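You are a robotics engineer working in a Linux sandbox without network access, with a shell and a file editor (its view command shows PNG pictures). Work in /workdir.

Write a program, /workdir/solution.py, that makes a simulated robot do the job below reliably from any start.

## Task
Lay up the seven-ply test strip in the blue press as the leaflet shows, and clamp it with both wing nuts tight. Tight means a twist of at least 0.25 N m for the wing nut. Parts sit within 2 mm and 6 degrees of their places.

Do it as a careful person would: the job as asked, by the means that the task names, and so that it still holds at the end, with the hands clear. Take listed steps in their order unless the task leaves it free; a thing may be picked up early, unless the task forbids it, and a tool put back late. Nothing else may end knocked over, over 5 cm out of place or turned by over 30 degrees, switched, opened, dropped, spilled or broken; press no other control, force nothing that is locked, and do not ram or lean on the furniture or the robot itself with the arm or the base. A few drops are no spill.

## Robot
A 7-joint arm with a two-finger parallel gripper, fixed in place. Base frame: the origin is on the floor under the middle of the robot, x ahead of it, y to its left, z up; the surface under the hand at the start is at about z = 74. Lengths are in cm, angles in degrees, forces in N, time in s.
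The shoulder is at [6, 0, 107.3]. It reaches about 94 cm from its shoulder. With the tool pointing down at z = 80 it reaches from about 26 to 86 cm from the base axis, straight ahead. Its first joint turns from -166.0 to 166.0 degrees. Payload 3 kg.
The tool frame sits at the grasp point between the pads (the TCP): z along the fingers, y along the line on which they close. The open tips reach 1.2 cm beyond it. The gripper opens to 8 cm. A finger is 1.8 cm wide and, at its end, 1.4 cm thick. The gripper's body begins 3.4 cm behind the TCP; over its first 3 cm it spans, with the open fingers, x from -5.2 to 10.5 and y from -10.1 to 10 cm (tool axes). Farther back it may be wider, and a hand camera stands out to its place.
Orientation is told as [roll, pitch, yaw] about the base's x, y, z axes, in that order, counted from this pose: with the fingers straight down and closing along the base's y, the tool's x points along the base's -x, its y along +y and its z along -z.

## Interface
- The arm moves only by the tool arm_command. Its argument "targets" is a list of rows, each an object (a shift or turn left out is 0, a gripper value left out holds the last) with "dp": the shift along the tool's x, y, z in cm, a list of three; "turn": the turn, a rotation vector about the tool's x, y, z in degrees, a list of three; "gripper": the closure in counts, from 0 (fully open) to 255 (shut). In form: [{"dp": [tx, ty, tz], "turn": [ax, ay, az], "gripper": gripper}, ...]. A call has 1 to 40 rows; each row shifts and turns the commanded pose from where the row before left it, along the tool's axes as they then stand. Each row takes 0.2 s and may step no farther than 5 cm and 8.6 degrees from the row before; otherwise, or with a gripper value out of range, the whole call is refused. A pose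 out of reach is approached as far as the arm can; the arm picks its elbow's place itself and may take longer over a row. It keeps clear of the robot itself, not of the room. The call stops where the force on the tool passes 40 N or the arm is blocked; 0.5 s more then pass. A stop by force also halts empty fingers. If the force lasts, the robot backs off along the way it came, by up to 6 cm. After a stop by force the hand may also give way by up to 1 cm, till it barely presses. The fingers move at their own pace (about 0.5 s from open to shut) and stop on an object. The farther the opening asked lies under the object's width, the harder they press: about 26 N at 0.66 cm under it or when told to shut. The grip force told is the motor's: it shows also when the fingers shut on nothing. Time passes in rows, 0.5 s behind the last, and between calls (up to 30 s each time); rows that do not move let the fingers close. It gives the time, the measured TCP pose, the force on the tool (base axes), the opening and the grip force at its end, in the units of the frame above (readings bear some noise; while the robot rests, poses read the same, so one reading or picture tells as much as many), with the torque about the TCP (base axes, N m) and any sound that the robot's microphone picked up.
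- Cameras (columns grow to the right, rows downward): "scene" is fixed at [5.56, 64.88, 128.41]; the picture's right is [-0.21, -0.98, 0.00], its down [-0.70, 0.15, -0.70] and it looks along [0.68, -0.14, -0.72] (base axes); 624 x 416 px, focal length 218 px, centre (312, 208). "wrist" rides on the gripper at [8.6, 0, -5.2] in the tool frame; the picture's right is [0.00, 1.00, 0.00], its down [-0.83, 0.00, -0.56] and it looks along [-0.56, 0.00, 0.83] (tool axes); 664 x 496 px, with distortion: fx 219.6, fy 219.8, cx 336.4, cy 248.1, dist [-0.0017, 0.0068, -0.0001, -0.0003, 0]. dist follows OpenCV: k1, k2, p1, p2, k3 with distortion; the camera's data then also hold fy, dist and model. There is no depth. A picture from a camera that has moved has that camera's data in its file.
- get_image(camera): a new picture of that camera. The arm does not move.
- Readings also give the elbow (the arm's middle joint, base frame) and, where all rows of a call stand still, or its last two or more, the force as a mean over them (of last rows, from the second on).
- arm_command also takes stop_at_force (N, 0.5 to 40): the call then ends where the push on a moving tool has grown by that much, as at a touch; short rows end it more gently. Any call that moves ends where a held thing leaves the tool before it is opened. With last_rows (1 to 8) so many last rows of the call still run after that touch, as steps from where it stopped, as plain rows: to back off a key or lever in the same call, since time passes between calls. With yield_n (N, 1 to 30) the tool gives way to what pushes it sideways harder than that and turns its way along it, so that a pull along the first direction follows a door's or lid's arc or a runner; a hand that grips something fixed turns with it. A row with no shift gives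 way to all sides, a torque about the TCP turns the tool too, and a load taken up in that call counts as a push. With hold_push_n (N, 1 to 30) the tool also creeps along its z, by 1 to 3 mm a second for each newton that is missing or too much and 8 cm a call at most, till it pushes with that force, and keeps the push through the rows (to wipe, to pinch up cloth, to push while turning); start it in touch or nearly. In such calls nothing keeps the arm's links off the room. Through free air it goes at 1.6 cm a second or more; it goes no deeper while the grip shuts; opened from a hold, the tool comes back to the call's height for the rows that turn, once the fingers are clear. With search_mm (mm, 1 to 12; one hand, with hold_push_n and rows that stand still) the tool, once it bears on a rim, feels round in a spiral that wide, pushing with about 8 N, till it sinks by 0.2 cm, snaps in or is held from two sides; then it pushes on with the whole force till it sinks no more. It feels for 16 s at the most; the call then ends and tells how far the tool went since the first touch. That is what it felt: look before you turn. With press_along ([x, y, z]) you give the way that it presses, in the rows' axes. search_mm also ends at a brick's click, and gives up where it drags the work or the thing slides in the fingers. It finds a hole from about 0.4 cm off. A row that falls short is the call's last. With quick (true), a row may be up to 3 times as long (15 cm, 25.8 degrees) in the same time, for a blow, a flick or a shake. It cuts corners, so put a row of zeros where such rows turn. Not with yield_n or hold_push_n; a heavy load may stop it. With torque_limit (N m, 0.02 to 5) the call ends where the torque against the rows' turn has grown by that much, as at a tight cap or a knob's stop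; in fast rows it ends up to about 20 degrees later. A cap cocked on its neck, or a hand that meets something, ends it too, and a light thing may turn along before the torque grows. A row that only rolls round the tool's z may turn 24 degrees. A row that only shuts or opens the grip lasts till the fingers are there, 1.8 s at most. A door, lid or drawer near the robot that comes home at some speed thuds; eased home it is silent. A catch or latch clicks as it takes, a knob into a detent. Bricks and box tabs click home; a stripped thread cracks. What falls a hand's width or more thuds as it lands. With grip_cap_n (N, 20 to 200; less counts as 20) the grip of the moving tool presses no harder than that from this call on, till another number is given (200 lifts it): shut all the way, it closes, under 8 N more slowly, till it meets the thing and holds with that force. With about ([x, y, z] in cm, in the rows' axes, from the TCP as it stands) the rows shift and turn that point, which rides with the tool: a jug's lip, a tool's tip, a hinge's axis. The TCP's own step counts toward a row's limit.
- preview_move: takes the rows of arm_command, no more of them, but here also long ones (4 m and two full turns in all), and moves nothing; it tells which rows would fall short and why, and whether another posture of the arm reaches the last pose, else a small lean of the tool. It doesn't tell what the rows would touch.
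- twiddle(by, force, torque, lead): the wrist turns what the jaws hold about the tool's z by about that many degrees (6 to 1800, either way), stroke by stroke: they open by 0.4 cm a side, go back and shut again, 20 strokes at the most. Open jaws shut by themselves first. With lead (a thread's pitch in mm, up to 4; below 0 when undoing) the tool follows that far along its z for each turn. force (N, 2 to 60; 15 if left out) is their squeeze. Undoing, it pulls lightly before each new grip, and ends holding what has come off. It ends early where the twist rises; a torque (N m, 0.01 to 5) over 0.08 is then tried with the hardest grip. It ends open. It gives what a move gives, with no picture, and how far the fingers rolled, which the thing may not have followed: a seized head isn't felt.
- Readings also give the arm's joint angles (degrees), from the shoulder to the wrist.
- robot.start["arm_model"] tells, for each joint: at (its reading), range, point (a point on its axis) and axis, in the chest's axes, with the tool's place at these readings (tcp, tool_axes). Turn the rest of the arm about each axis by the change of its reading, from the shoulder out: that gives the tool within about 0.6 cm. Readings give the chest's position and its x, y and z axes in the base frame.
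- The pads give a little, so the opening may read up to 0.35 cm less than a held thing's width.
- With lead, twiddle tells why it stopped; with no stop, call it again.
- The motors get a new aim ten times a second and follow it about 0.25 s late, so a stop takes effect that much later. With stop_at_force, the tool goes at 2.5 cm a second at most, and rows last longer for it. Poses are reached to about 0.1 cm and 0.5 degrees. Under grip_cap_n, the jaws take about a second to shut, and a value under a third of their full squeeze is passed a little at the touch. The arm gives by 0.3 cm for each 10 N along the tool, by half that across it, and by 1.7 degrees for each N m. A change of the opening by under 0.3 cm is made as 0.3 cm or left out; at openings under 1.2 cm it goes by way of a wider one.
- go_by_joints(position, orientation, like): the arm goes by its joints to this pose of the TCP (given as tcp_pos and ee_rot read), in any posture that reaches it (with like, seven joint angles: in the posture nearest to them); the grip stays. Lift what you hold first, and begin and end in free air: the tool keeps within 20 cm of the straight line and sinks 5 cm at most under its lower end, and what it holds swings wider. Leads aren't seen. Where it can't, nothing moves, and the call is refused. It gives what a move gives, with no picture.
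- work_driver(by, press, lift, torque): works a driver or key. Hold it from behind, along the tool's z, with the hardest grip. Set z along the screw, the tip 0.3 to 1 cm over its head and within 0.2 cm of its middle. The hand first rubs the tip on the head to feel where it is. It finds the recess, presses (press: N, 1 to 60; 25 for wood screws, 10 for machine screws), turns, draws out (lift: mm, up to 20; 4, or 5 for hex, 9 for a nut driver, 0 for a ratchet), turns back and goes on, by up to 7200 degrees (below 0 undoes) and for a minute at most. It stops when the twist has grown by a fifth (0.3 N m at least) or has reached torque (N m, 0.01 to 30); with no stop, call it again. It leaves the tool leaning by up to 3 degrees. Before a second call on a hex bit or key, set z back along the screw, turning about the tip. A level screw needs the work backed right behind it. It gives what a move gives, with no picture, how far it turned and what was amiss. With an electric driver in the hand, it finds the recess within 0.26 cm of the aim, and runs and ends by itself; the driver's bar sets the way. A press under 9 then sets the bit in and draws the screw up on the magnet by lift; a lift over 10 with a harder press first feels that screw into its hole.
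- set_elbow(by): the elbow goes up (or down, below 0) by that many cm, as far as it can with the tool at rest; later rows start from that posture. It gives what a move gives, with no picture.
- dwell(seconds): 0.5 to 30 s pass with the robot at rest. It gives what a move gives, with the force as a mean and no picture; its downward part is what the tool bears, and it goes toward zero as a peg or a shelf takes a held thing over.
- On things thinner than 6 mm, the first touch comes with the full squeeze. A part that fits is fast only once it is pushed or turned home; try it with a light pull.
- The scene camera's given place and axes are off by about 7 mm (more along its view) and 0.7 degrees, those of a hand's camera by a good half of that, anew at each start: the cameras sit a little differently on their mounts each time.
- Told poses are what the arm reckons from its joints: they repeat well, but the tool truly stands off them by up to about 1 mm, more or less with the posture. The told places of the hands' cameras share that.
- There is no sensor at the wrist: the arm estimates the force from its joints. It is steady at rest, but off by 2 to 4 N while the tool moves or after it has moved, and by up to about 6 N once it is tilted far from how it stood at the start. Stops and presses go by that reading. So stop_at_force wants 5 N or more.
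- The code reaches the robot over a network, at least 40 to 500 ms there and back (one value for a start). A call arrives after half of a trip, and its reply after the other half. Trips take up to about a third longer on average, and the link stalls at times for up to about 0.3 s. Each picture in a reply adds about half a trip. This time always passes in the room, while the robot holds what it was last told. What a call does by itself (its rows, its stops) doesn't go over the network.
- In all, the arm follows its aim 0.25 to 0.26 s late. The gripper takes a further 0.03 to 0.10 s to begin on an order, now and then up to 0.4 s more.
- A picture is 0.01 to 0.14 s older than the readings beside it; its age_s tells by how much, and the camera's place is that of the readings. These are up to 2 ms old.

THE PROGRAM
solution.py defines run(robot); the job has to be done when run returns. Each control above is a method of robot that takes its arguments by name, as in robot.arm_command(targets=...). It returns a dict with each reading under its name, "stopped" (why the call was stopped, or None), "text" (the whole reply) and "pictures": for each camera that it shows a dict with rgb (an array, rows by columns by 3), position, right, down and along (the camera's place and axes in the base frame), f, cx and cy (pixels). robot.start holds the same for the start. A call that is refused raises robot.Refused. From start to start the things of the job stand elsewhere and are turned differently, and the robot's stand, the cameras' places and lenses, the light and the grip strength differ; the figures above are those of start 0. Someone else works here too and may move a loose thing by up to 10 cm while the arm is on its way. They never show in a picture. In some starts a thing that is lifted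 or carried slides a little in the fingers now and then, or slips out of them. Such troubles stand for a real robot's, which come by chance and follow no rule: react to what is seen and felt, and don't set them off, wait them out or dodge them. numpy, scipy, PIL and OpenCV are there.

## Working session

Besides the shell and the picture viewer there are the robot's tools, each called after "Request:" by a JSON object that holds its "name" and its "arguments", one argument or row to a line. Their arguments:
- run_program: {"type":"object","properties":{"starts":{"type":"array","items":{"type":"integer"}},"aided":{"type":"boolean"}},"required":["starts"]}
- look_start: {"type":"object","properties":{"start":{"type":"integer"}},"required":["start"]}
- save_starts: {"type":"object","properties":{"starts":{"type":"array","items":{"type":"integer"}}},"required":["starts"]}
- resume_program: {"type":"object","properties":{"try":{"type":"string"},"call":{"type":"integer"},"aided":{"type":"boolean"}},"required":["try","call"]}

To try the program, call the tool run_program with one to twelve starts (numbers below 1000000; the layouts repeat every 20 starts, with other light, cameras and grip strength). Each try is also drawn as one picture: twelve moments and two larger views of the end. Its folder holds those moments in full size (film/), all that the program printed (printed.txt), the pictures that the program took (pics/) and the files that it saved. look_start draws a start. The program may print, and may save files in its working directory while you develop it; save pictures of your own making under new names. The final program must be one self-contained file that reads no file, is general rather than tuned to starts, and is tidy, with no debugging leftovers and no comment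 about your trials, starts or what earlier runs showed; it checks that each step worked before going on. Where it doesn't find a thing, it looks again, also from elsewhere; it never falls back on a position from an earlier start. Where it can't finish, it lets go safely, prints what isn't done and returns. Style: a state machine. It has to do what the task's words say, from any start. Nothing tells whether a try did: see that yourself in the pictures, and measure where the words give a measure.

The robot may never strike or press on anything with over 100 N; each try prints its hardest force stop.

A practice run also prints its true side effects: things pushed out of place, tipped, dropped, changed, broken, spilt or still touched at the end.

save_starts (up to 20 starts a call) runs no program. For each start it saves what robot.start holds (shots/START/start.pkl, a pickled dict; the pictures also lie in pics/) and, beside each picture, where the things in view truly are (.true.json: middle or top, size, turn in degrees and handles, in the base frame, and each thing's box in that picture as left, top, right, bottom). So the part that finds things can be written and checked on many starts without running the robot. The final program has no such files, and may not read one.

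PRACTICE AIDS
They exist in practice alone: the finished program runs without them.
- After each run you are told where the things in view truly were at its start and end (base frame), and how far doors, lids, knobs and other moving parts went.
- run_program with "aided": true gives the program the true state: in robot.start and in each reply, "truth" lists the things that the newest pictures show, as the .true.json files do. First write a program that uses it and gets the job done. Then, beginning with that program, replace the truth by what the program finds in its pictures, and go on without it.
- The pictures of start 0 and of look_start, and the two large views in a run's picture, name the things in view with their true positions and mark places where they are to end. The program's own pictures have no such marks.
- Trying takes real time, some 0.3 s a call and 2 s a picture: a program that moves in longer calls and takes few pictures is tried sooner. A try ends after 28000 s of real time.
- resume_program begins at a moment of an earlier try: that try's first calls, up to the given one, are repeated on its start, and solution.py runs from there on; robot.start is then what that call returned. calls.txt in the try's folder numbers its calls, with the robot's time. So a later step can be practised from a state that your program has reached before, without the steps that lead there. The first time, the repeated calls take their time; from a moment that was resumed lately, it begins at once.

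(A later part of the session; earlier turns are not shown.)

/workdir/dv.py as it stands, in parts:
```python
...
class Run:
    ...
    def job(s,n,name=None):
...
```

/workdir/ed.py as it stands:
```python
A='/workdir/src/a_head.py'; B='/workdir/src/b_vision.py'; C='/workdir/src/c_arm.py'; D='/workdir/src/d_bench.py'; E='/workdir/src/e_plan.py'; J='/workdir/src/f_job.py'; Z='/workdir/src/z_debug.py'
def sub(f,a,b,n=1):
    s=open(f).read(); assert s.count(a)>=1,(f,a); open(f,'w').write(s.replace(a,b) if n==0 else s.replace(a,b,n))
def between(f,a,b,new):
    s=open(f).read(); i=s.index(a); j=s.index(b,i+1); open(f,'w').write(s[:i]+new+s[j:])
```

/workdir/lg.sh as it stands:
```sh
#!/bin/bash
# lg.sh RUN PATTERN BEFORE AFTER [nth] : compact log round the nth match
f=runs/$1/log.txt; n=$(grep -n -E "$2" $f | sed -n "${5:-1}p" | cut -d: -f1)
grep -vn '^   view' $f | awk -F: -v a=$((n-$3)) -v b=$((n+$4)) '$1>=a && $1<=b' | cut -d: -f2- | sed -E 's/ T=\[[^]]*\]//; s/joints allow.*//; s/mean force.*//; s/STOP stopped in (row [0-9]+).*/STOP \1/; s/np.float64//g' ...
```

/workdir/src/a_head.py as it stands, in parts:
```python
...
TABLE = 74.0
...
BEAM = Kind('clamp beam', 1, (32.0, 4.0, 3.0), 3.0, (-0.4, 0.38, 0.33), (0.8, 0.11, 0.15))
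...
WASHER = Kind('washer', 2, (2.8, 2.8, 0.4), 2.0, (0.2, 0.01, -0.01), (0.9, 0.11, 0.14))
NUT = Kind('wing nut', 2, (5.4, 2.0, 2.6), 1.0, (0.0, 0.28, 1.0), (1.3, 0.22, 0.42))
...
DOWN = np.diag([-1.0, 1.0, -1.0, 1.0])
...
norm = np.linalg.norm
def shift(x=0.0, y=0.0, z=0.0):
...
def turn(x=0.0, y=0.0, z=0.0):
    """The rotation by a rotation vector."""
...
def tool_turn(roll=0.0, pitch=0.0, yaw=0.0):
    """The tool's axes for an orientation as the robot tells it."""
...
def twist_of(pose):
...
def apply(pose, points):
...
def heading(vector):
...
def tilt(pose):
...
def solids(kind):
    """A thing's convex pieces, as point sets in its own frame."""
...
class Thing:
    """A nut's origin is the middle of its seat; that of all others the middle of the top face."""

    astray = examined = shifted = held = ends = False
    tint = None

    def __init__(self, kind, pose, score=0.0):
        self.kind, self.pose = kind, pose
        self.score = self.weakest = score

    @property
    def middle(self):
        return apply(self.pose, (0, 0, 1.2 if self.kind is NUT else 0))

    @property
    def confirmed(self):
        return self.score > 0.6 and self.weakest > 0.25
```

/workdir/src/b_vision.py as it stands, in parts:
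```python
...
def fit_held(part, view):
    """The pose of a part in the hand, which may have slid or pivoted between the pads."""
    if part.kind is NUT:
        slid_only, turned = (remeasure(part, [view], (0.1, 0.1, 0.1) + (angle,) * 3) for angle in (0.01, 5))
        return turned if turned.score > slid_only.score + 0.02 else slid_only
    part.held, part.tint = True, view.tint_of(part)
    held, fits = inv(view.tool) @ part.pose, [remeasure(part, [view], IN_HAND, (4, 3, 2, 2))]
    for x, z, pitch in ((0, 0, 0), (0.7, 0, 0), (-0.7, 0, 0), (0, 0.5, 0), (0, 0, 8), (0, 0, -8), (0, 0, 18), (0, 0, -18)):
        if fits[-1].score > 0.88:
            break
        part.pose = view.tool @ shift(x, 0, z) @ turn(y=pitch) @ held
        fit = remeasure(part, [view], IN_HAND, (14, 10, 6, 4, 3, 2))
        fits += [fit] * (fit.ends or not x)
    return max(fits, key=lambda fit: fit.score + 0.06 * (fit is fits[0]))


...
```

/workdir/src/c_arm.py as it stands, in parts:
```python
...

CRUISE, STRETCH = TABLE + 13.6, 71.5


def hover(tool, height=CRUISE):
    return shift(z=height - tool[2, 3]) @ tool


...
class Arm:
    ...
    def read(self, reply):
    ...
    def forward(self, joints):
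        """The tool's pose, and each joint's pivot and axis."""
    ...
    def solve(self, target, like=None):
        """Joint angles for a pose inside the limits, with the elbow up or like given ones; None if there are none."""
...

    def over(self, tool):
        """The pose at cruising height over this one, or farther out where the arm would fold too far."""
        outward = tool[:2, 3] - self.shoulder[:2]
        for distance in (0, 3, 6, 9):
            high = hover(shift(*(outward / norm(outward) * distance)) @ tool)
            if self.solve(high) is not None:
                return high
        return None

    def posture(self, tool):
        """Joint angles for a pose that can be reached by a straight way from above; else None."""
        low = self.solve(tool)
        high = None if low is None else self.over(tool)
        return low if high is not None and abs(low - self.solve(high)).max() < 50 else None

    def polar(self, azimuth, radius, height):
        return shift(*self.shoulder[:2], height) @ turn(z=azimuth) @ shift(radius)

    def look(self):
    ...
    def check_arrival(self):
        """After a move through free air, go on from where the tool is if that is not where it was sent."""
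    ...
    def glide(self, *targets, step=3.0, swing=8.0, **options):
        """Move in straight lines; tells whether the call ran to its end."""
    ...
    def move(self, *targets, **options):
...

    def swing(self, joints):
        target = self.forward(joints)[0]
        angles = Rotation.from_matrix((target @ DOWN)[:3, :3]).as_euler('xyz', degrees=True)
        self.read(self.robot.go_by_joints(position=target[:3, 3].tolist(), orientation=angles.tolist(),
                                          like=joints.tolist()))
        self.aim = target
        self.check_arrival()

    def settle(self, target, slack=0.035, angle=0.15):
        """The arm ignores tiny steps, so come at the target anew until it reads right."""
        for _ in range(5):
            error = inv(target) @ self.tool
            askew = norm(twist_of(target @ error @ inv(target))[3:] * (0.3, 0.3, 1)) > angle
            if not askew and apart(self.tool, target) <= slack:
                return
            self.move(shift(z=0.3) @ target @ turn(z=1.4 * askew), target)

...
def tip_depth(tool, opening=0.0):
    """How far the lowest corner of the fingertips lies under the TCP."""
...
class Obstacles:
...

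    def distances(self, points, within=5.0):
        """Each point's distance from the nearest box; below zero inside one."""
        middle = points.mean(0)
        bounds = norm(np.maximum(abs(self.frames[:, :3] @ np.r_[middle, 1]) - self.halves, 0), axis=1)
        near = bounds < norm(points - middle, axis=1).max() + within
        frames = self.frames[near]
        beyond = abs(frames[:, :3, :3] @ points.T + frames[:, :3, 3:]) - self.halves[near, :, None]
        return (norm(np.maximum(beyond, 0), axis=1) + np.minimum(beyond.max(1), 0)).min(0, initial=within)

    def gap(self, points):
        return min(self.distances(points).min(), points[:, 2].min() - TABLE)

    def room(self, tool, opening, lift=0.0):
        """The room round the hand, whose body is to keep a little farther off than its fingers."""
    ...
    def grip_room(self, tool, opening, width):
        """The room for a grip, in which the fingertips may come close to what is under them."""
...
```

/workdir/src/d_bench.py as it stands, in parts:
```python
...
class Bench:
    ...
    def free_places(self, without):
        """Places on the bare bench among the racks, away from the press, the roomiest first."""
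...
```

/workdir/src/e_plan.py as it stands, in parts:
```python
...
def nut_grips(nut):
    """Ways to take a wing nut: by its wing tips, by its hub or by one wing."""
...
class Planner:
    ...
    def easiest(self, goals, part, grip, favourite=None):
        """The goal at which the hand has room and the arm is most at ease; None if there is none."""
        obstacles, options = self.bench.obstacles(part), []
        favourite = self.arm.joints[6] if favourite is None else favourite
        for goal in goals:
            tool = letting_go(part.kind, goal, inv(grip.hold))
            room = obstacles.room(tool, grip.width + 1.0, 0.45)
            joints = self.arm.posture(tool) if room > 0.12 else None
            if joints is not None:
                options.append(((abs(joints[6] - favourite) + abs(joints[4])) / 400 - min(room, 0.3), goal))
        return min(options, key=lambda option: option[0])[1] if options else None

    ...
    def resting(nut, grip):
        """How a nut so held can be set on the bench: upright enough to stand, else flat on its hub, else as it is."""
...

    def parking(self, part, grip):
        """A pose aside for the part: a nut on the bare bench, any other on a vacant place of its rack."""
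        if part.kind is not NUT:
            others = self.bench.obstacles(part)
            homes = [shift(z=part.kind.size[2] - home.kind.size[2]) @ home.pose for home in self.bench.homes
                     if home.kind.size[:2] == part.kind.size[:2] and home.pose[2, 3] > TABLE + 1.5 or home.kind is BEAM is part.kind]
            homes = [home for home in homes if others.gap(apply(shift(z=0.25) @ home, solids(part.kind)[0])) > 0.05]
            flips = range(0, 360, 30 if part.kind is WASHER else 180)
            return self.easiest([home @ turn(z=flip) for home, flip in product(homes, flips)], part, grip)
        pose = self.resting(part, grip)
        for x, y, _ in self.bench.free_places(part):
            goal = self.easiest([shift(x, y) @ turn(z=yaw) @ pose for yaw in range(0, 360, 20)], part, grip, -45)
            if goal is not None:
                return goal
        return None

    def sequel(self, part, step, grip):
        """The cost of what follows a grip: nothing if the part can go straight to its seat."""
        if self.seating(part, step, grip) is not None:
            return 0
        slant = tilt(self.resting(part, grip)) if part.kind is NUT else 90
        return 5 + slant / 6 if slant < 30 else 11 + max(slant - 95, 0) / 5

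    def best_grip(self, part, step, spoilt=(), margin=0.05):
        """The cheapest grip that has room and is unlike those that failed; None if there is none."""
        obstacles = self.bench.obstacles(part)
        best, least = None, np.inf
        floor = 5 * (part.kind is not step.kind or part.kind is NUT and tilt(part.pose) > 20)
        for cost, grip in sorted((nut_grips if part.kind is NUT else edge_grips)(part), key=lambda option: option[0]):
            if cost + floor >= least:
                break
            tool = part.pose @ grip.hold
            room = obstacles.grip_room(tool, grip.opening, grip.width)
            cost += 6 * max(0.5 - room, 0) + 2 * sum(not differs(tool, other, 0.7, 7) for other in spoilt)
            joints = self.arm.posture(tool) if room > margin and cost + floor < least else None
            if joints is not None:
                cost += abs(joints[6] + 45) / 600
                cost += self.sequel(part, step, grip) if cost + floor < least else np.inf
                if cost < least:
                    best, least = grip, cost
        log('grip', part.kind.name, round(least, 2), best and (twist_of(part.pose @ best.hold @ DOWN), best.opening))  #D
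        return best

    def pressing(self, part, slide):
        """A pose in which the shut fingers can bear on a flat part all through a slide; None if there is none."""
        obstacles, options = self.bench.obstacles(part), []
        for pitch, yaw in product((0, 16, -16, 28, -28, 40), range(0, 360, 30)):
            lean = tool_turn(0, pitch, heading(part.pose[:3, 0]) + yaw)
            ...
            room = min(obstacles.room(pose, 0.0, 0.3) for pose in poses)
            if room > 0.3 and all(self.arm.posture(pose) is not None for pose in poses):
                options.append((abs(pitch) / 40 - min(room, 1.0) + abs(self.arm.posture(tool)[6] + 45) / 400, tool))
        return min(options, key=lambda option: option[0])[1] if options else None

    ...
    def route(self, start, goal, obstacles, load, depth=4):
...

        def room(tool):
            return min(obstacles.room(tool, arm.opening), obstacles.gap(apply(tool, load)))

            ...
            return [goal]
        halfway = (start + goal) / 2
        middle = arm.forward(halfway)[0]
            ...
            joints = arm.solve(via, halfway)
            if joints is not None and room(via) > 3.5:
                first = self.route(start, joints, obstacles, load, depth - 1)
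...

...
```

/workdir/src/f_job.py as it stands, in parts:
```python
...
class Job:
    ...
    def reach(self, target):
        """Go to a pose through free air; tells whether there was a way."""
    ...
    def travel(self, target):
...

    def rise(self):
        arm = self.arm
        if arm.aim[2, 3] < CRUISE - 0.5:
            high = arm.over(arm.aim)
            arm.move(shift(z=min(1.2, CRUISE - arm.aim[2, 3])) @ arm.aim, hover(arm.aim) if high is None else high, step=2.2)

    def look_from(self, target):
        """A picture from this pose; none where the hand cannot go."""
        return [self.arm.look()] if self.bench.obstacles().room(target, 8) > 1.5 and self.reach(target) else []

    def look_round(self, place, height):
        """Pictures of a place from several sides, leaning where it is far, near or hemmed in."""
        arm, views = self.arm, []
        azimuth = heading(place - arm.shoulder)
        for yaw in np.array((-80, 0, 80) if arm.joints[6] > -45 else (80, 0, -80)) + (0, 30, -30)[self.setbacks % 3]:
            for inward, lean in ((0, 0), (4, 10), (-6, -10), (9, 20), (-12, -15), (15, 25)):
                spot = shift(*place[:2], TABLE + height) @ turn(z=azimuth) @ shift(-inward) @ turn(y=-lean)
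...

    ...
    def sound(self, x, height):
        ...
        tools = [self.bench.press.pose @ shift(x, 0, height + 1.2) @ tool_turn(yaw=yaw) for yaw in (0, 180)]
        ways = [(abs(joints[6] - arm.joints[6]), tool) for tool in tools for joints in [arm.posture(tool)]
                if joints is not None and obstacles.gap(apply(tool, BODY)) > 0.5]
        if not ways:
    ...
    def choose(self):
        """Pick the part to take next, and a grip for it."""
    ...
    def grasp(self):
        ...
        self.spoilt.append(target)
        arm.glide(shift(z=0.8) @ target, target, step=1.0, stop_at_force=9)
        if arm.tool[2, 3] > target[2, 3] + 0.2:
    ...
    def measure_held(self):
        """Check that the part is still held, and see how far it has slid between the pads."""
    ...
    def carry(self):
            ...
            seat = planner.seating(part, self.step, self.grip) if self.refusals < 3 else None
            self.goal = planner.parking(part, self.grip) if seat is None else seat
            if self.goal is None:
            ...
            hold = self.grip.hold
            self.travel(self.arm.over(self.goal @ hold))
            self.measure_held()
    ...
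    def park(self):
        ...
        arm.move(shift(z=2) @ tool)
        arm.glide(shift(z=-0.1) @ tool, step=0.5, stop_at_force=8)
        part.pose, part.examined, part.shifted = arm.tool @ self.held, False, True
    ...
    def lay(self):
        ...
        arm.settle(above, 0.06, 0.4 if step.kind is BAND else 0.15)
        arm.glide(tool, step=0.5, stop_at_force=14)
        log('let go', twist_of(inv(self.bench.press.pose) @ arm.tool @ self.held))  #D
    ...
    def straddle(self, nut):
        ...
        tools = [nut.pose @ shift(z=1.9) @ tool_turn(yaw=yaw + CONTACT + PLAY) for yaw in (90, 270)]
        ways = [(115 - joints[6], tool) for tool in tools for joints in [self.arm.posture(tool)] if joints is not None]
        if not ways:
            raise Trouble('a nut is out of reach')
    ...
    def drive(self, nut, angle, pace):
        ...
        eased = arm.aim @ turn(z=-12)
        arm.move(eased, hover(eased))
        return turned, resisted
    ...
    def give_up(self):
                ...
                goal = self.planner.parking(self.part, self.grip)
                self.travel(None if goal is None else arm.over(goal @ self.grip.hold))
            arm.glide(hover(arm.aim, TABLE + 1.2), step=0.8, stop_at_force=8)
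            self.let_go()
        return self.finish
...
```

```bash
cd /workdir && W=170 ./lg.sh 022_start4 'TROUBLE' 16 40 1 | grep -v -E "go_ |#[0-9]+ arm" | cut -c1-170; sed -n '/^class NutFit/,/^def remeasure/p' src/b_vision.py
```

```text
  nut [ 59.17  55.11  74.95  65.83 -74.6  -74.71] tilt 90.05012226289101 [57.98 55.26 74.95] 0.9117657592494962
== choose [14 laid] after call 373 t=735 cpu=105
  grip wing nut 11.51 (array([58.4 , 55.21, 75.28, -0.  ,  0.  , 82.7 ]), (3.0509696549220835))
== approach [14 laid] after call 373 t=735 cpu=109
  locate [ 59.18  55.08  74.97  65.87 -74.56 -74.61] 0.9219869090991736 
  locate [ 59.15  55.16  74.92  65.75 -74.81 -73.34] 0.4920378620514219 
  TROUBLE the wing nut is not where it was
== recover [14 laid] after call 378 t=747 cpu=109
   #379 dwe t=749 p=[58.39, 55.17, 78.81] r=[0.1, 0.2, 82.7] F=[-0.4, -0.9, 0.4] w=3.02 g=0  
== search [14 laid] after call 380 t=751 cpu=109
  spot wing nut 0.25 0.92 [69.41 45.97 74.95 88.28 28.87 28.52]
  spot wing nut 0.23 0.89 [ 65.68  51.66  75.35  88.98 -93.49 -54.58]
  spot wing nut 0.22 0.92 [69.41 45.95 74.93 88.63 29.29 28.71]
  spot wing nut 0.21 0.89 [ 65.68  51.66  75.35  88.26 -93.31 -54.78]
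  spot wing nut 0.21 0.89 [ 65.68  51.67  75.34  88.48 -93.51 -54.5 ]
  spot wing nut 0.20 0.91 [69.39 45.95 74.94 87.25 29.28 28.9 ]
  spot wing nut 0.19 0.15 [ 65.19  46.29  79.68  61.66 114.65  94.21]
  spot wing nut 0.19 0.90 [ 65.66  51.71  75.37  87.25 -93.98 -53.4 ]
== choose [14 laid] after call 387 t=762 cpu=118
  grip clamp beam 1.29 (array([ 51.9 ,  29.45,  77.16,  -0.02,  -0.08, 128.96]), 5.4)
== approach [14 laid] after call 387 t=762 cpu=118
  locate [ 49.1   32.99  77.01   0.17  -0.16 128.95] 1.0 [(12, 1.0), (40, 1.0), (12, 1.0), (40, 1.0), (20, 1.0)]
  locate [ 49.09  33.    77.04   1.95   3.97 128.86] 0.9229166666666668 [(12, 0.83), (75, 1.0), (12, 1.0), (76, 1.0), (32, 0.78)]
== grasp [14 laid] after call 392 t=777 cpu=118
== carry [14 laid] after call 395 t=783 cpu=118
class NutFit:
    """Matches the silhouette of a wing nut with the brass seen round a place."""

    def __init__(self, views, place):
        self.solids = solids(NUT)
        self.patches = []
        for view in views:
            radius = 4.3 * view.lens[0] / norm(view.pose[:3, 3] - place)
            grid = np.array(list(product(np.linspace(-radius, radius, 49), repeat=2)))
            pixels = grid[norm(grid, axis=1) < radius] + view.project(place)
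            pixels = pixels[view.sample(view.clear, pixels) > 0.99]
            if len(pixels) > 700:
                brass, bleached = self.brass(view, pixels)
                self.patches.append((view, pixels[~bleached], brass[~bleached], max(radius / 24, 1.6)))

    @staticmethod
    def brass(view, pixels):
        """How like brass each pixel is, and where a highlight leaves that open."""
        logs, (_, green, blue) = view.sample(view.logs, pixels), view.sample(view.rgb, pixels).T
        _, reddish, yellowish = (logs - view.eye.grey).T
        brass = (yellowish - 2.5 * np.maximum(reddish - 0.25, 0) - 0.4 * np.maximum(3.8 - logs[:, 0], 0) - 0.3) / 0.36
        gleam = np.where(green > 185, np.log((green + 1) / (blue + 1)) - view.eye.grey[2], 0)
        return np.clip(brass, gleam > 0.35, 1), (gleam <= 0.35) & ((gleam > 0.1) | (green > 240))

    def centre(self, place):
        """The point near the place at which the lines of sight to the brass meet."""
        stiffness, pull = 0.02 * np.eye(3), 0.02 * place
        for view, pixels, brass, _ in self.patches:
            pixel = (brass ** 2 @ pixels + view.project(place)) / (brass @ brass + 1)
            ray = view.pose[:3, :3] @ np.r_[(pixel - view.lens[2:]) / view.lens[:2], 1]
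            across = np.eye(3) - np.outer(ray, ray) / (ray @ ray)
            stiffness, pull = stiffness + across, pull + across @ view.pose[:3, 3]
        return np.linalg.solve(stiffness, pull)

    def drawn(self, pose):
        for view, pixels, brass, blur in self.patches:
            outside = np.inf
            for solid in self.solids:
                hull = cv2.convexHull(view.project(apply(pose, solid)).astype(np.float32))[:, 0]
                normals = (np.roll(hull, -1, 0) - hull)[:, ::-1] * (1, -1)
                normals /= norm(normals, axis=1, keepdims=True) + 1e-9
                outside = np.minimum(outside, (normals @ pixels.T - (normals * hull).sum(1)[:, None]).max(0))
            yield np.clip(0.5 - outside / (2 * blur), 0, 1), brass

    def misfit(self, pose):
        return np.concatenate([model - brass for model, brass in self.drawn(pose)])

    def improve(self, start, freedom, rounds=8):
        """The nut near the start that fits best; its score is the overlap of model and brass."""
        if not self.patches:
            return Thing(NUT, start)
        pose, stiffness = start, np.asarray(freedom, float) ** -2.0
        nudges = np.array([0.03, 0.03, 0.03, 1.0, 1.0, 1.0])
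        for _ in range(rounds):
            misfit = self.misfit(pose)
            slopes = np.stack([self.misfit(pose @ pose_of(nudge)) - misfit for nudge in np.diag(nudges)], 1) / nudges
            step = np.linalg.solve(slopes.T @ slopes + np.diag(stiffness),
                                   -slopes.T @ misfit - stiffness * twist_of(inv(start) @ pose))
            pose = pose @ pose_of(step)
        model, brass = np.hstack(list(self.drawn(pose)))
        return Thing(NUT, pose, np.minimum(model, brass).sum() / (np.maximum(model, brass).sum() + 1e-6))


def fit_nut(views, place):
    """The pose of a wing nut near the place, which may stand, lie on its hub or lean on its wing tips."""
    fit, rough = NutFit(views, place), []
    if not fit.patches:
        return Thing(NUT, shift(*place))
    for middle, (lying, span) in product((place, fit.centre(place)), ((0, 180), (90, 360), (119, 360))):
        starts = [shift(*middle) @ turn(z=yaw) @ turn(x=lying) @ shift(z=-1.25) for yaw in range(0, span, 20)]
        starts.sort(key=lambda start: norm(fit.misfit(start)))
        rough += [fit.improve(start, (1, 1, 1, 3, 8, 5), 4) for start in starts[:span // 180]]
    return fit.improve(max(rough, key=lambda nut: nut.score).pose, (1, 1, 1, 10, 10, 15))


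def remeasure(thing, views, freedom, reaches=(8, 6, 4, 3, 2, 2)):
```

```bash
cd /workdir && cat > e1.py <<'EOF'
from ed import *
# arm
sub(C,'''def hover(tool, height=CRUISE):''','''def hover(tool, height):''')
sub(C,'CRUISE, STRETCH = TABLE + 13.6, 71.5','CRUISE, STRETCH, FOREARM = TABLE + 13.6, 71.5, 7.8')
sub(C,'''    def over(self, tool):''','''    def forearm(self, joints):
        """The middles of balls that enclose the forearm and the wrist."""
        _, pivots, axes = self.forward(joints)
        line = np.linspace(pivots[3], pivots[5], 9)[3:]
        return np.vstack([line, line[-3:] + 8.5 * axes[5]])

    def over(self, tool, height=CRUISE):''')
sub(C,'''high = hover(shift(*(outward / norm(outward) * distance)) @ tool)''','''high = hover(shift(*(outward / norm(outward) * distance)) @ tool, height)''')
between(C,'    def posture(self, tool):','    def polar','''    def posture(self, tool, obstacles):
        """Joint angles for a pose that can be reached straight from above with the forearm clear; else None."""
        low = self.solve(tool)
        if low is None or obstacles.gap(self.forearm(low), FOREARM) < 0:
            return None
        high = self.over(tool)
        return low if high is not None and abs(low - self.solve(high)).max() < 50 else None

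''')
between(C,'    def swing(self, joints):','    def settle','''    def lower(self, target, force):
        """Go down to a pose, slowly over the last bit, unless something is met."""
        self.glide(*(shift(z=0.15 * k) @ target for k in range(4, -1, -1)), step=0.6, stop_at_force=force)

    def swing(self, joints, splits=3):
        """Go to a posture by the joints; in halves if the robot finds the whole way too wide."""
        target = self.forward(joints)[0]
        angles = Rotation.from_matrix((target @ DOWN)[:3, :3]).as_euler('xyz', degrees=True)
        try:
            self.read(self.robot.go_by_joints(position=target[:3, 3].tolist(), orientation=angles.tolist(),
                                              like=joints.tolist()))
        except self.robot.Refused:
            if not splits:
                raise
            for stop in ((self.joints + joints) / 2, joints):
                self.swing(stop, splits - 1)
        self.aim = target
        self.check_arrival()

''')
sub(C,'''    def gap(self, points):
        return min(self.distances(points).min(), points[:, 2].min() - TABLE)''','''    def gap(self, points, radius=0.0):
        """The room round points, or round balls about them."""
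        return min(self.distances(points, 5 + radius).min(), points[:, 2].min() - TABLE) - radius''')
sub(C,'def distances(self, points, within=5.0):','def distances(self, points, within):')
# planner
sub(E,'joints = self.arm.posture(tool) if room > 0.12 else None','joints = self.arm.posture(tool, obstacles) if room > 0.12 else None')
sub(E,'joints = self.arm.posture(tool) if room > margin and','joints = self.arm.posture(tool, obstacles) if room > margin and')
sub(E,'''            if room > 0.3 and all(self.arm.posture(pose) is not None for pose in poses):
                options.append((abs(pitch) / 40 - min(room, 1.0) + abs(self.arm.posture(tool)[6] + 45) / 400, tool))''',
'''            if room > 0.3 and all(self.arm.posture(pose, obstacles) is not None for pose in poses):
                options.append((abs(pitch) / 40 - min(room, 1.0) + abs(self.arm.solve(tool)[6] + 45) / 400, tool))''')
between(E,'    def parking(self, part, grip):','    def sequel','''    def racking(self, part, grip):
        """A pose for a flat part on a vacant place of its rack; None if there is none."""
        others, kind = self.bench.obstacles(part), part.kind
        homes = [shift(z=kind.size[2] - home.kind.size[2]) @ home.pose for home in self.bench.homes
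                 if home.kind.size[:2] == kind.size[:2] and (home.pose[2, 3] > TABLE + 1.5 or kind is BEAM)]
        homes = [home for home in homes if others.gap(apply(shift(z=0.25) @ home, solids(kind)[0])) > 0.05]
        flips = range(0, 360, 30 if kind is WASHER else 180)
        return self.easiest([home @ turn(z=flip) for home, flip in product(homes, flips)], part, grip)

    def parking(self, part, grip, skip=0):
        """A pose aside for the part; a nut goes on the bare bench, if it must lie then so that it can be stood up."""
        if part.kind is not NUT:
            return self.racking(part, grip)
        pose, obstacles = self.resting(part, grip), self.bench.obstacles(part)
        righting = [other for cost, other in nut_grips(Thing(NUT, pose))
                    if tilt(pose) > 30 and cost < 1 and other.hold[2, 2] < -0.5]

        def rightable(goal):
            return any(obstacles.grip_room(goal @ hold, opening, width) > 0.3
                       and self.arm.posture(goal @ hold, obstacles) is not None for hold, opening, width in righting)

        for fussy, (x, y, _) in product((True, False), self.bench.free_places(part)[skip:]):
            goals = [shift(x, y) @ turn(z=yaw) @ pose for yaw in range(0, 360, 20)]
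            goal = self.easiest(filter(rightable, goals) if fussy else goals, part, grip, -45)
            if goal is not None:
                return goal
        return None

''')
between(E,'''        def room(tool):
            return min(obstacles.room(tool, arm.opening)''','''        halfway = (start + goal) / 2''','''        def room(joints):
            tool = arm.forward(joints)[0]
            return min(obstacles.room(tool, arm.opening), obstacles.gap(apply(tool, load)),
                       obstacles.gap(arm.forearm(joints), FOREARM - 1))

        count = int(abs(goal - start).max() / 6 + abs(goal - start)[0] / 2) + 2
        path = np.linspace(start, goal, count)
        places = np.array([arm.forward(joints)[0][:3, 3] for joints in path])
        lowest = places[[0, -1], 2].min()
        needed = min(1.2, min(room(start), room(goal)) - 0.15)
        sag, bow = lowest - places[:, 2].min(), norm(places[count // 2] - places[[0, -1]].mean(0))
        if sag < 3 and bow < 17 and all(room(joints) > needed for joints in path[1:-1]):
            return [goal]
''')
sub(E,'if joints is not None and room(via) > 3.5:','if joints is not None and room(joints) > 3.5:')
# job
sub(J,'''    @property
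    def butting(self):''','''    @property
    def cruise(self):
        """The height at which the tool travels; the long beam may dip, so it is carried higher."""
        return CRUISE + 4 * (self.holding and self.part.kind is BEAM)

    @property
    def butting(self):''')
between(J,'    def rise(self):','    def look_round','''    def rise(self):
        arm, height = self.arm, self.cruise
        if arm.aim[2, 3] < height - 0.5:
            high = arm.over(arm.aim, height)
            arm.move(hover(arm.aim, min(arm.aim[2, 3] + 1.2, height)),
                     hover(arm.aim, height) if high is None else high, step=2.2)

    def look_from(self, target):
        """A picture from this pose; none where the arm cannot go."""
        arm, obstacles = self.arm, self.bench.obstacles()
        joints = arm.solve(target)
        clear = (joints is not None and obstacles.room(target, 8) > 1.5
                 and obstacles.gap(arm.forearm(joints), FOREARM) > 0.5)
        return [arm.look()] if clear and self.reach(target) else []

''')
sub(J,'for tool in tools for joints in [arm.posture(tool)]\n','for tool in tools for joints in [arm.posture(tool, obstacles)]\n')
sub(J,'''        arm.glide(shift(z=0.8) @ target, target, step=1.0, stop_at_force=9)''','''        arm.lower(target, 9)''')
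sub(J,'''        if part.kind is NUT:
            self.measure_held()''','''        if part.kind in (BEAM, NUT):
            self.measure_held()''')
sub(J,'planner.parking(part, self.grip) if seat is None else seat','planner.parking(part, self.grip, self.refusals // 2) if seat is None else seat')
sub(J,'self.travel(self.arm.over(self.goal @ hold))','self.travel(self.arm.over(self.goal @ hold, self.cruise))')
sub(J,'''        arm.glide(shift(z=-0.1) @ tool, step=0.5, stop_at_force=8)''','''        arm.lower(shift(z=-0.1) @ tool, 8)''')
sub(J,'''        arm.glide(tool, step=0.5, stop_at_force=14)''','''        arm.lower(tool, 12)''')
sub(J,'''        ways = [(115 - joints[6], tool) for tool in tools for joints in [self.arm.posture(tool)] if joints is not None]''',
'''        ways = [(115 - joints[6], tool) for tool in tools
                for joints in [self.arm.posture(tool, self.bench.obstacles())] if joints is not None]''')
sub(J,'arm.move(eased, hover(eased))','arm.move(eased, hover(eased, CRUISE))')
sub(J,'''self.travel(None if goal is None else arm.over(goal @ self.grip.hold))
            arm.glide(hover(arm.aim, TABLE + 1.2), step=0.8, stop_at_force=8)
''','''self.travel(None if goal is None else arm.over(goal @ self.grip.hold, self.cruise))
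            for height in np.linspace(arm.aim[2, 3], TABLE + 1.2, 6)[1:]:
                if not arm.glide(hover(arm.aim, height), step=0.2, stop_at_force=8):
                    break
''')
EOF
python e1.py && grep -n "hover(" src/*.py | grep -v "hover([^()]*\(([^()]*)\)*[^()]*," | cut -c1-170; grep -n "\.posture(\|distances(" src/*.py | cut -c1-150
cat > t5.py <<'EOF'
from dv import *
import time
r=Run('022_start9')
for n in (491,513,535):
    j=r.job(n,'carry'); p=j.planner; t=time.time()
    goal=p.parking(j.part,j.grip); print(n,goal[:3,3],tilt(goal),heading(goal[:3,2]),time.time()-t)
    j.part.pose=goal; t=time.time(); p.best_grip(j.part,j.step); print(time.time()-t)
for nm,n in (('022_start16',214),):
    r=Run(nm); j=r.job(n,'choose'); t=time.time(); print(j.choose().__name__, j.slide, time.time()-t)
    T=j.planner.pressing(j.part,j.slide); print(twist_of(T@DOWN), j.arm.solve(T))
EOF
python t5.py 2>&1 | cut -c1-200
```

```text
src/c_arm.py:77:            high = hover(shift(*(outward / norm(outward) * distance)) @ tool, height)
src/e_plan.py:220:            via = hover(shift(*(-inward * outward / norm(outward))) @ middle, max(lowest, CRUISE) + up)
src/c_arm.py:201:    def distances(self, points, within):
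src/c_arm.py:212:        return min(self.distances(points, 5 + radius).min(), points[:, 2].min() - TABLE) - radius
src/d_bench.py:68:        rooms = self.obstacles(without).distances(places + (0, 0, 0.5), 9.0)
src/e_plan.py:89:            joints = self.arm.posture(tool, obstacles) if room > 0.12 else None
src/e_plan.py:134:                       and self.arm.posture(goal @ hold, obstacles) is not None for hold, opening, width in righting)
src/e_plan.py:161:            joints = self.arm.posture(tool, obstacles) if room > margin and cost + floor < least else None
src/e_plan.py:178:            if room > 0.3 and all(self.arm.posture(pose, obstacles) is not None for pose in poses):
src/f_job.py:148:        ways = [(abs(joints[6] - arm.joints[6]), tool) for tool in tools for joints in [arm.posture(tool, obstacles)]
src/f_job.py:495:                for joints in [self.arm.posture(tool, self.bench.obstacles())] if joints is not None]
491 [39.87 23.07 74.98] 90.0 170.0 0.7750632762908936
grip wing nut 8.19 (array([ 38.2 ,  23.37,  75.58, -69.45,   6.08, 156.  ]), np.float64(6.839999999999999))
6.832779884338379
513 [39.87 23.07 74.98] 90.0 170.0 0.7785491943359375
grip wing nut 8.19 (array([ 38.2 ,  23.37,  75.58, -69.45,   6.08, 156.  ]), np.float64(6.839999999999999))
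7.354384422302246
535 [39.87 23.07 74.98] 90.0 170.0 0.78672194480896
grip wing nut 8.19 (array([ 38.2 ,  23.37,  75.58, -69.45,   6.08, 156.  ]), np.float64(6.839999999999999))
6.738802433013916
grip core veneer inf None
grip core veneer inf None
grip core veneer inf None
grip core veneer inf None
grip core veneer inf None
grip core veneer inf None
grip core veneer inf None
grip core veneer 24.86 (array([ 80.24, -37.77,  76.35,   1.61, -16.4 , -99.85]), 6.6)
grip core veneer inf None
grip core veneer 21.9 (array([  80.41,  -36.89,   76.23,    8.67,  -10.69, -100.87]), 6.6)
grip core veneer inf None
grip core veneer 20.52 (array([ 81.  , -33.95,  76.73,  -9.8 , -16.89, -99.62]), 6.6)
grip core veneer inf None
Traceback (most recent call last):
  File "/workdir/t5.py", line 9, in <module>
    r=Run(nm); j=r.job(n,'choose'); t=time.time(); print(j.choose().__name__, j.slide, time.time()-t)
                                                         ~~~~~~~~^^
  File "/workdir/src/f_job.py", line 248, in choose
    raise Trouble('no %s can be taken' % self.step.kind.name)
dv.Trouble: no core veneer can be taken
```

```bash
cd /workdir && cat > e1.py <<'EOF'
from ed import *
between(E,'    def pressing(self, part, slide):','    def sliding','''    def pressing(self, part, slide):
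        """A pose in which the shut fingers can bear on a flat part all through a slide; None if there is none."""
        obstacles, options, way = self.bench.obstacles(part), [], slide / norm(slide)
        extent = min(np.array(part.kind.size[:2]) / 2 / (abs(way @ part.pose[:3, :2]) + 1e-9))
        aheads = np.arange(0, max(extent - 1 - norm(slide), 0.1), 2.2)
        for ahead, pitch, yaw in product(aheads, (0, 16, -16, 28, -28, 40), range(0, 360, 30)):
            lean = tool_turn(0, pitch, heading(part.pose[:3, 0]) + yaw)
            tool = shift(*(part.middle + ahead * way)) @ shift(z=tip_depth(lean)) @ lean
            poses = [shift(*(share * slide)) @ tool for share in (0, 0.5, 1)]
            room = min(obstacles.room(pose, 0.0, 0.3) for pose in poses)
            if room > 0.3 and all(self.arm.posture(pose, obstacles) is not None for pose in poses):
                wrist = abs(self.arm.solve(tool)[6] + 45)
                options.append((ahead / 12 + abs(pitch) / 40 - min(room, 1.0) + wrist / 400, tool))
        return min(options, key=lambda option: option[0])[1] if options else None

''')
EOF
python e1.py; cat > t5.py <<'EOF'
from dv import *
import time,subprocess
for nm in ('022_start16','022_start4','022_start9'):
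    r=Run(nm)
    for n in [s[0] for s in r.S if s[1]=='drag']:
        j=r.job(n,'choose'); t=time.time(); log=lambda *a:None; print(nm,n,j.choose().__name__, j.part.kind.name, j.part.middle, j.slide, time.time()-t)
        T=j.planner.pressing(j.part,j.slide); q=j.arm.solve(T); print('  ',T[:3,3],T[:3,2], q, j.bench.obstacles().gap(j.arm.forearm(q),FOREARM))
EOF
python t5.py 2>&1 | cut -c1-200
```

```text
grip core veneer inf None
grip core veneer inf None
grip core veneer inf None
grip core veneer inf None
grip core veneer inf None
grip core veneer inf None
grip core veneer inf None
grip core veneer 24.86 (array([ 80.24, -37.77,  76.35,   1.61, -16.4 , -99.85]), 6.6)
022_start16 214 drag core veneer [ 77.55 -51.21  76.12] [ 0.88  4.41 -0.  ] 30.258379459381104
   [ 78.42 -46.89  77.6 ] [ 0.46 -0.09 -0.88] [-33.78  77.41   0.    44.92  19.25  33.   -36.41] 3.9245541213359045
grip core veneer inf None
grip core veneer 26.65 (array([ 80.17, -38.78,  76.71, -20.78,   5.61,  79.72]), 6.6)
022_start16 233 drag core veneer [ 78.14 -48.99  76.14] [ 0.23  1.18 -0.  ] 9.728898763656616
   [ 78.57 -46.83  77.61] [ 0.46 -0.09 -0.88] [-33.71  77.89   0.    44.02  19.06  33.41 -36.2 ] 3.909012269313865
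grip core veneer inf None
grip core veneer inf None
grip core veneer inf None
grip core veneer inf None
grip core veneer inf None
grip core veneer inf None
grip core veneer inf None
grip core veneer 22.28 (array([ 81.3 ,  31.85,  76.89, -12.03,  -1.37, 118.86]), 6.6)
022_start4 212 drag core veneer [87.9  19.84 76.08] [-2.17  3.94 -0.  ] 30.74536442756653
   [87.9  19.84 77.49] [ 0.24  0.13 -0.96] [ 13.    77.18   0.    41.46   5.99  46.09 -19.38] 5.000000000000001
grip pressure plate inf None
grip pressure plate inf None
grip pressure plate inf None
grip pressure plate inf None
grip pressure plate inf None
grip pressure plate inf None
grip pressure plate inf None
grip pressure plate inf None
grip pressure plate inf None
grip pressure plate inf None
grip pressure plate inf None
grip pressure plate inf None
grip pressure plate inf None
grip pressure plate inf None
grip pressure plate inf None
grip pressure plate inf None
grip pressure plate inf None
grip pressure plate inf None
grip pressure plate inf None
grip pressure plate inf None
grip pressure plate inf None
grip pressure plate inf None
grip pressure plate inf None
grip pressure plate 19.36 (array([ 67.6 ,  31.44,  75.63,  14.1 ,  29.88, -48.99]), 6.6)
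022_start9 348 drag pressure plate [57.51 40.09 74.98] [ 4.22 -1.57  0.  ] 48.117629528045654
   [57.51 40.09 76.18] [ 0.  0. -1.] [ 37.9   44.6    0.   101.19   0.01  34.2   -1.76] 5.000000000000001
```

```bash
cd /workdir && python build.py dev
```

```text
(no output)
```

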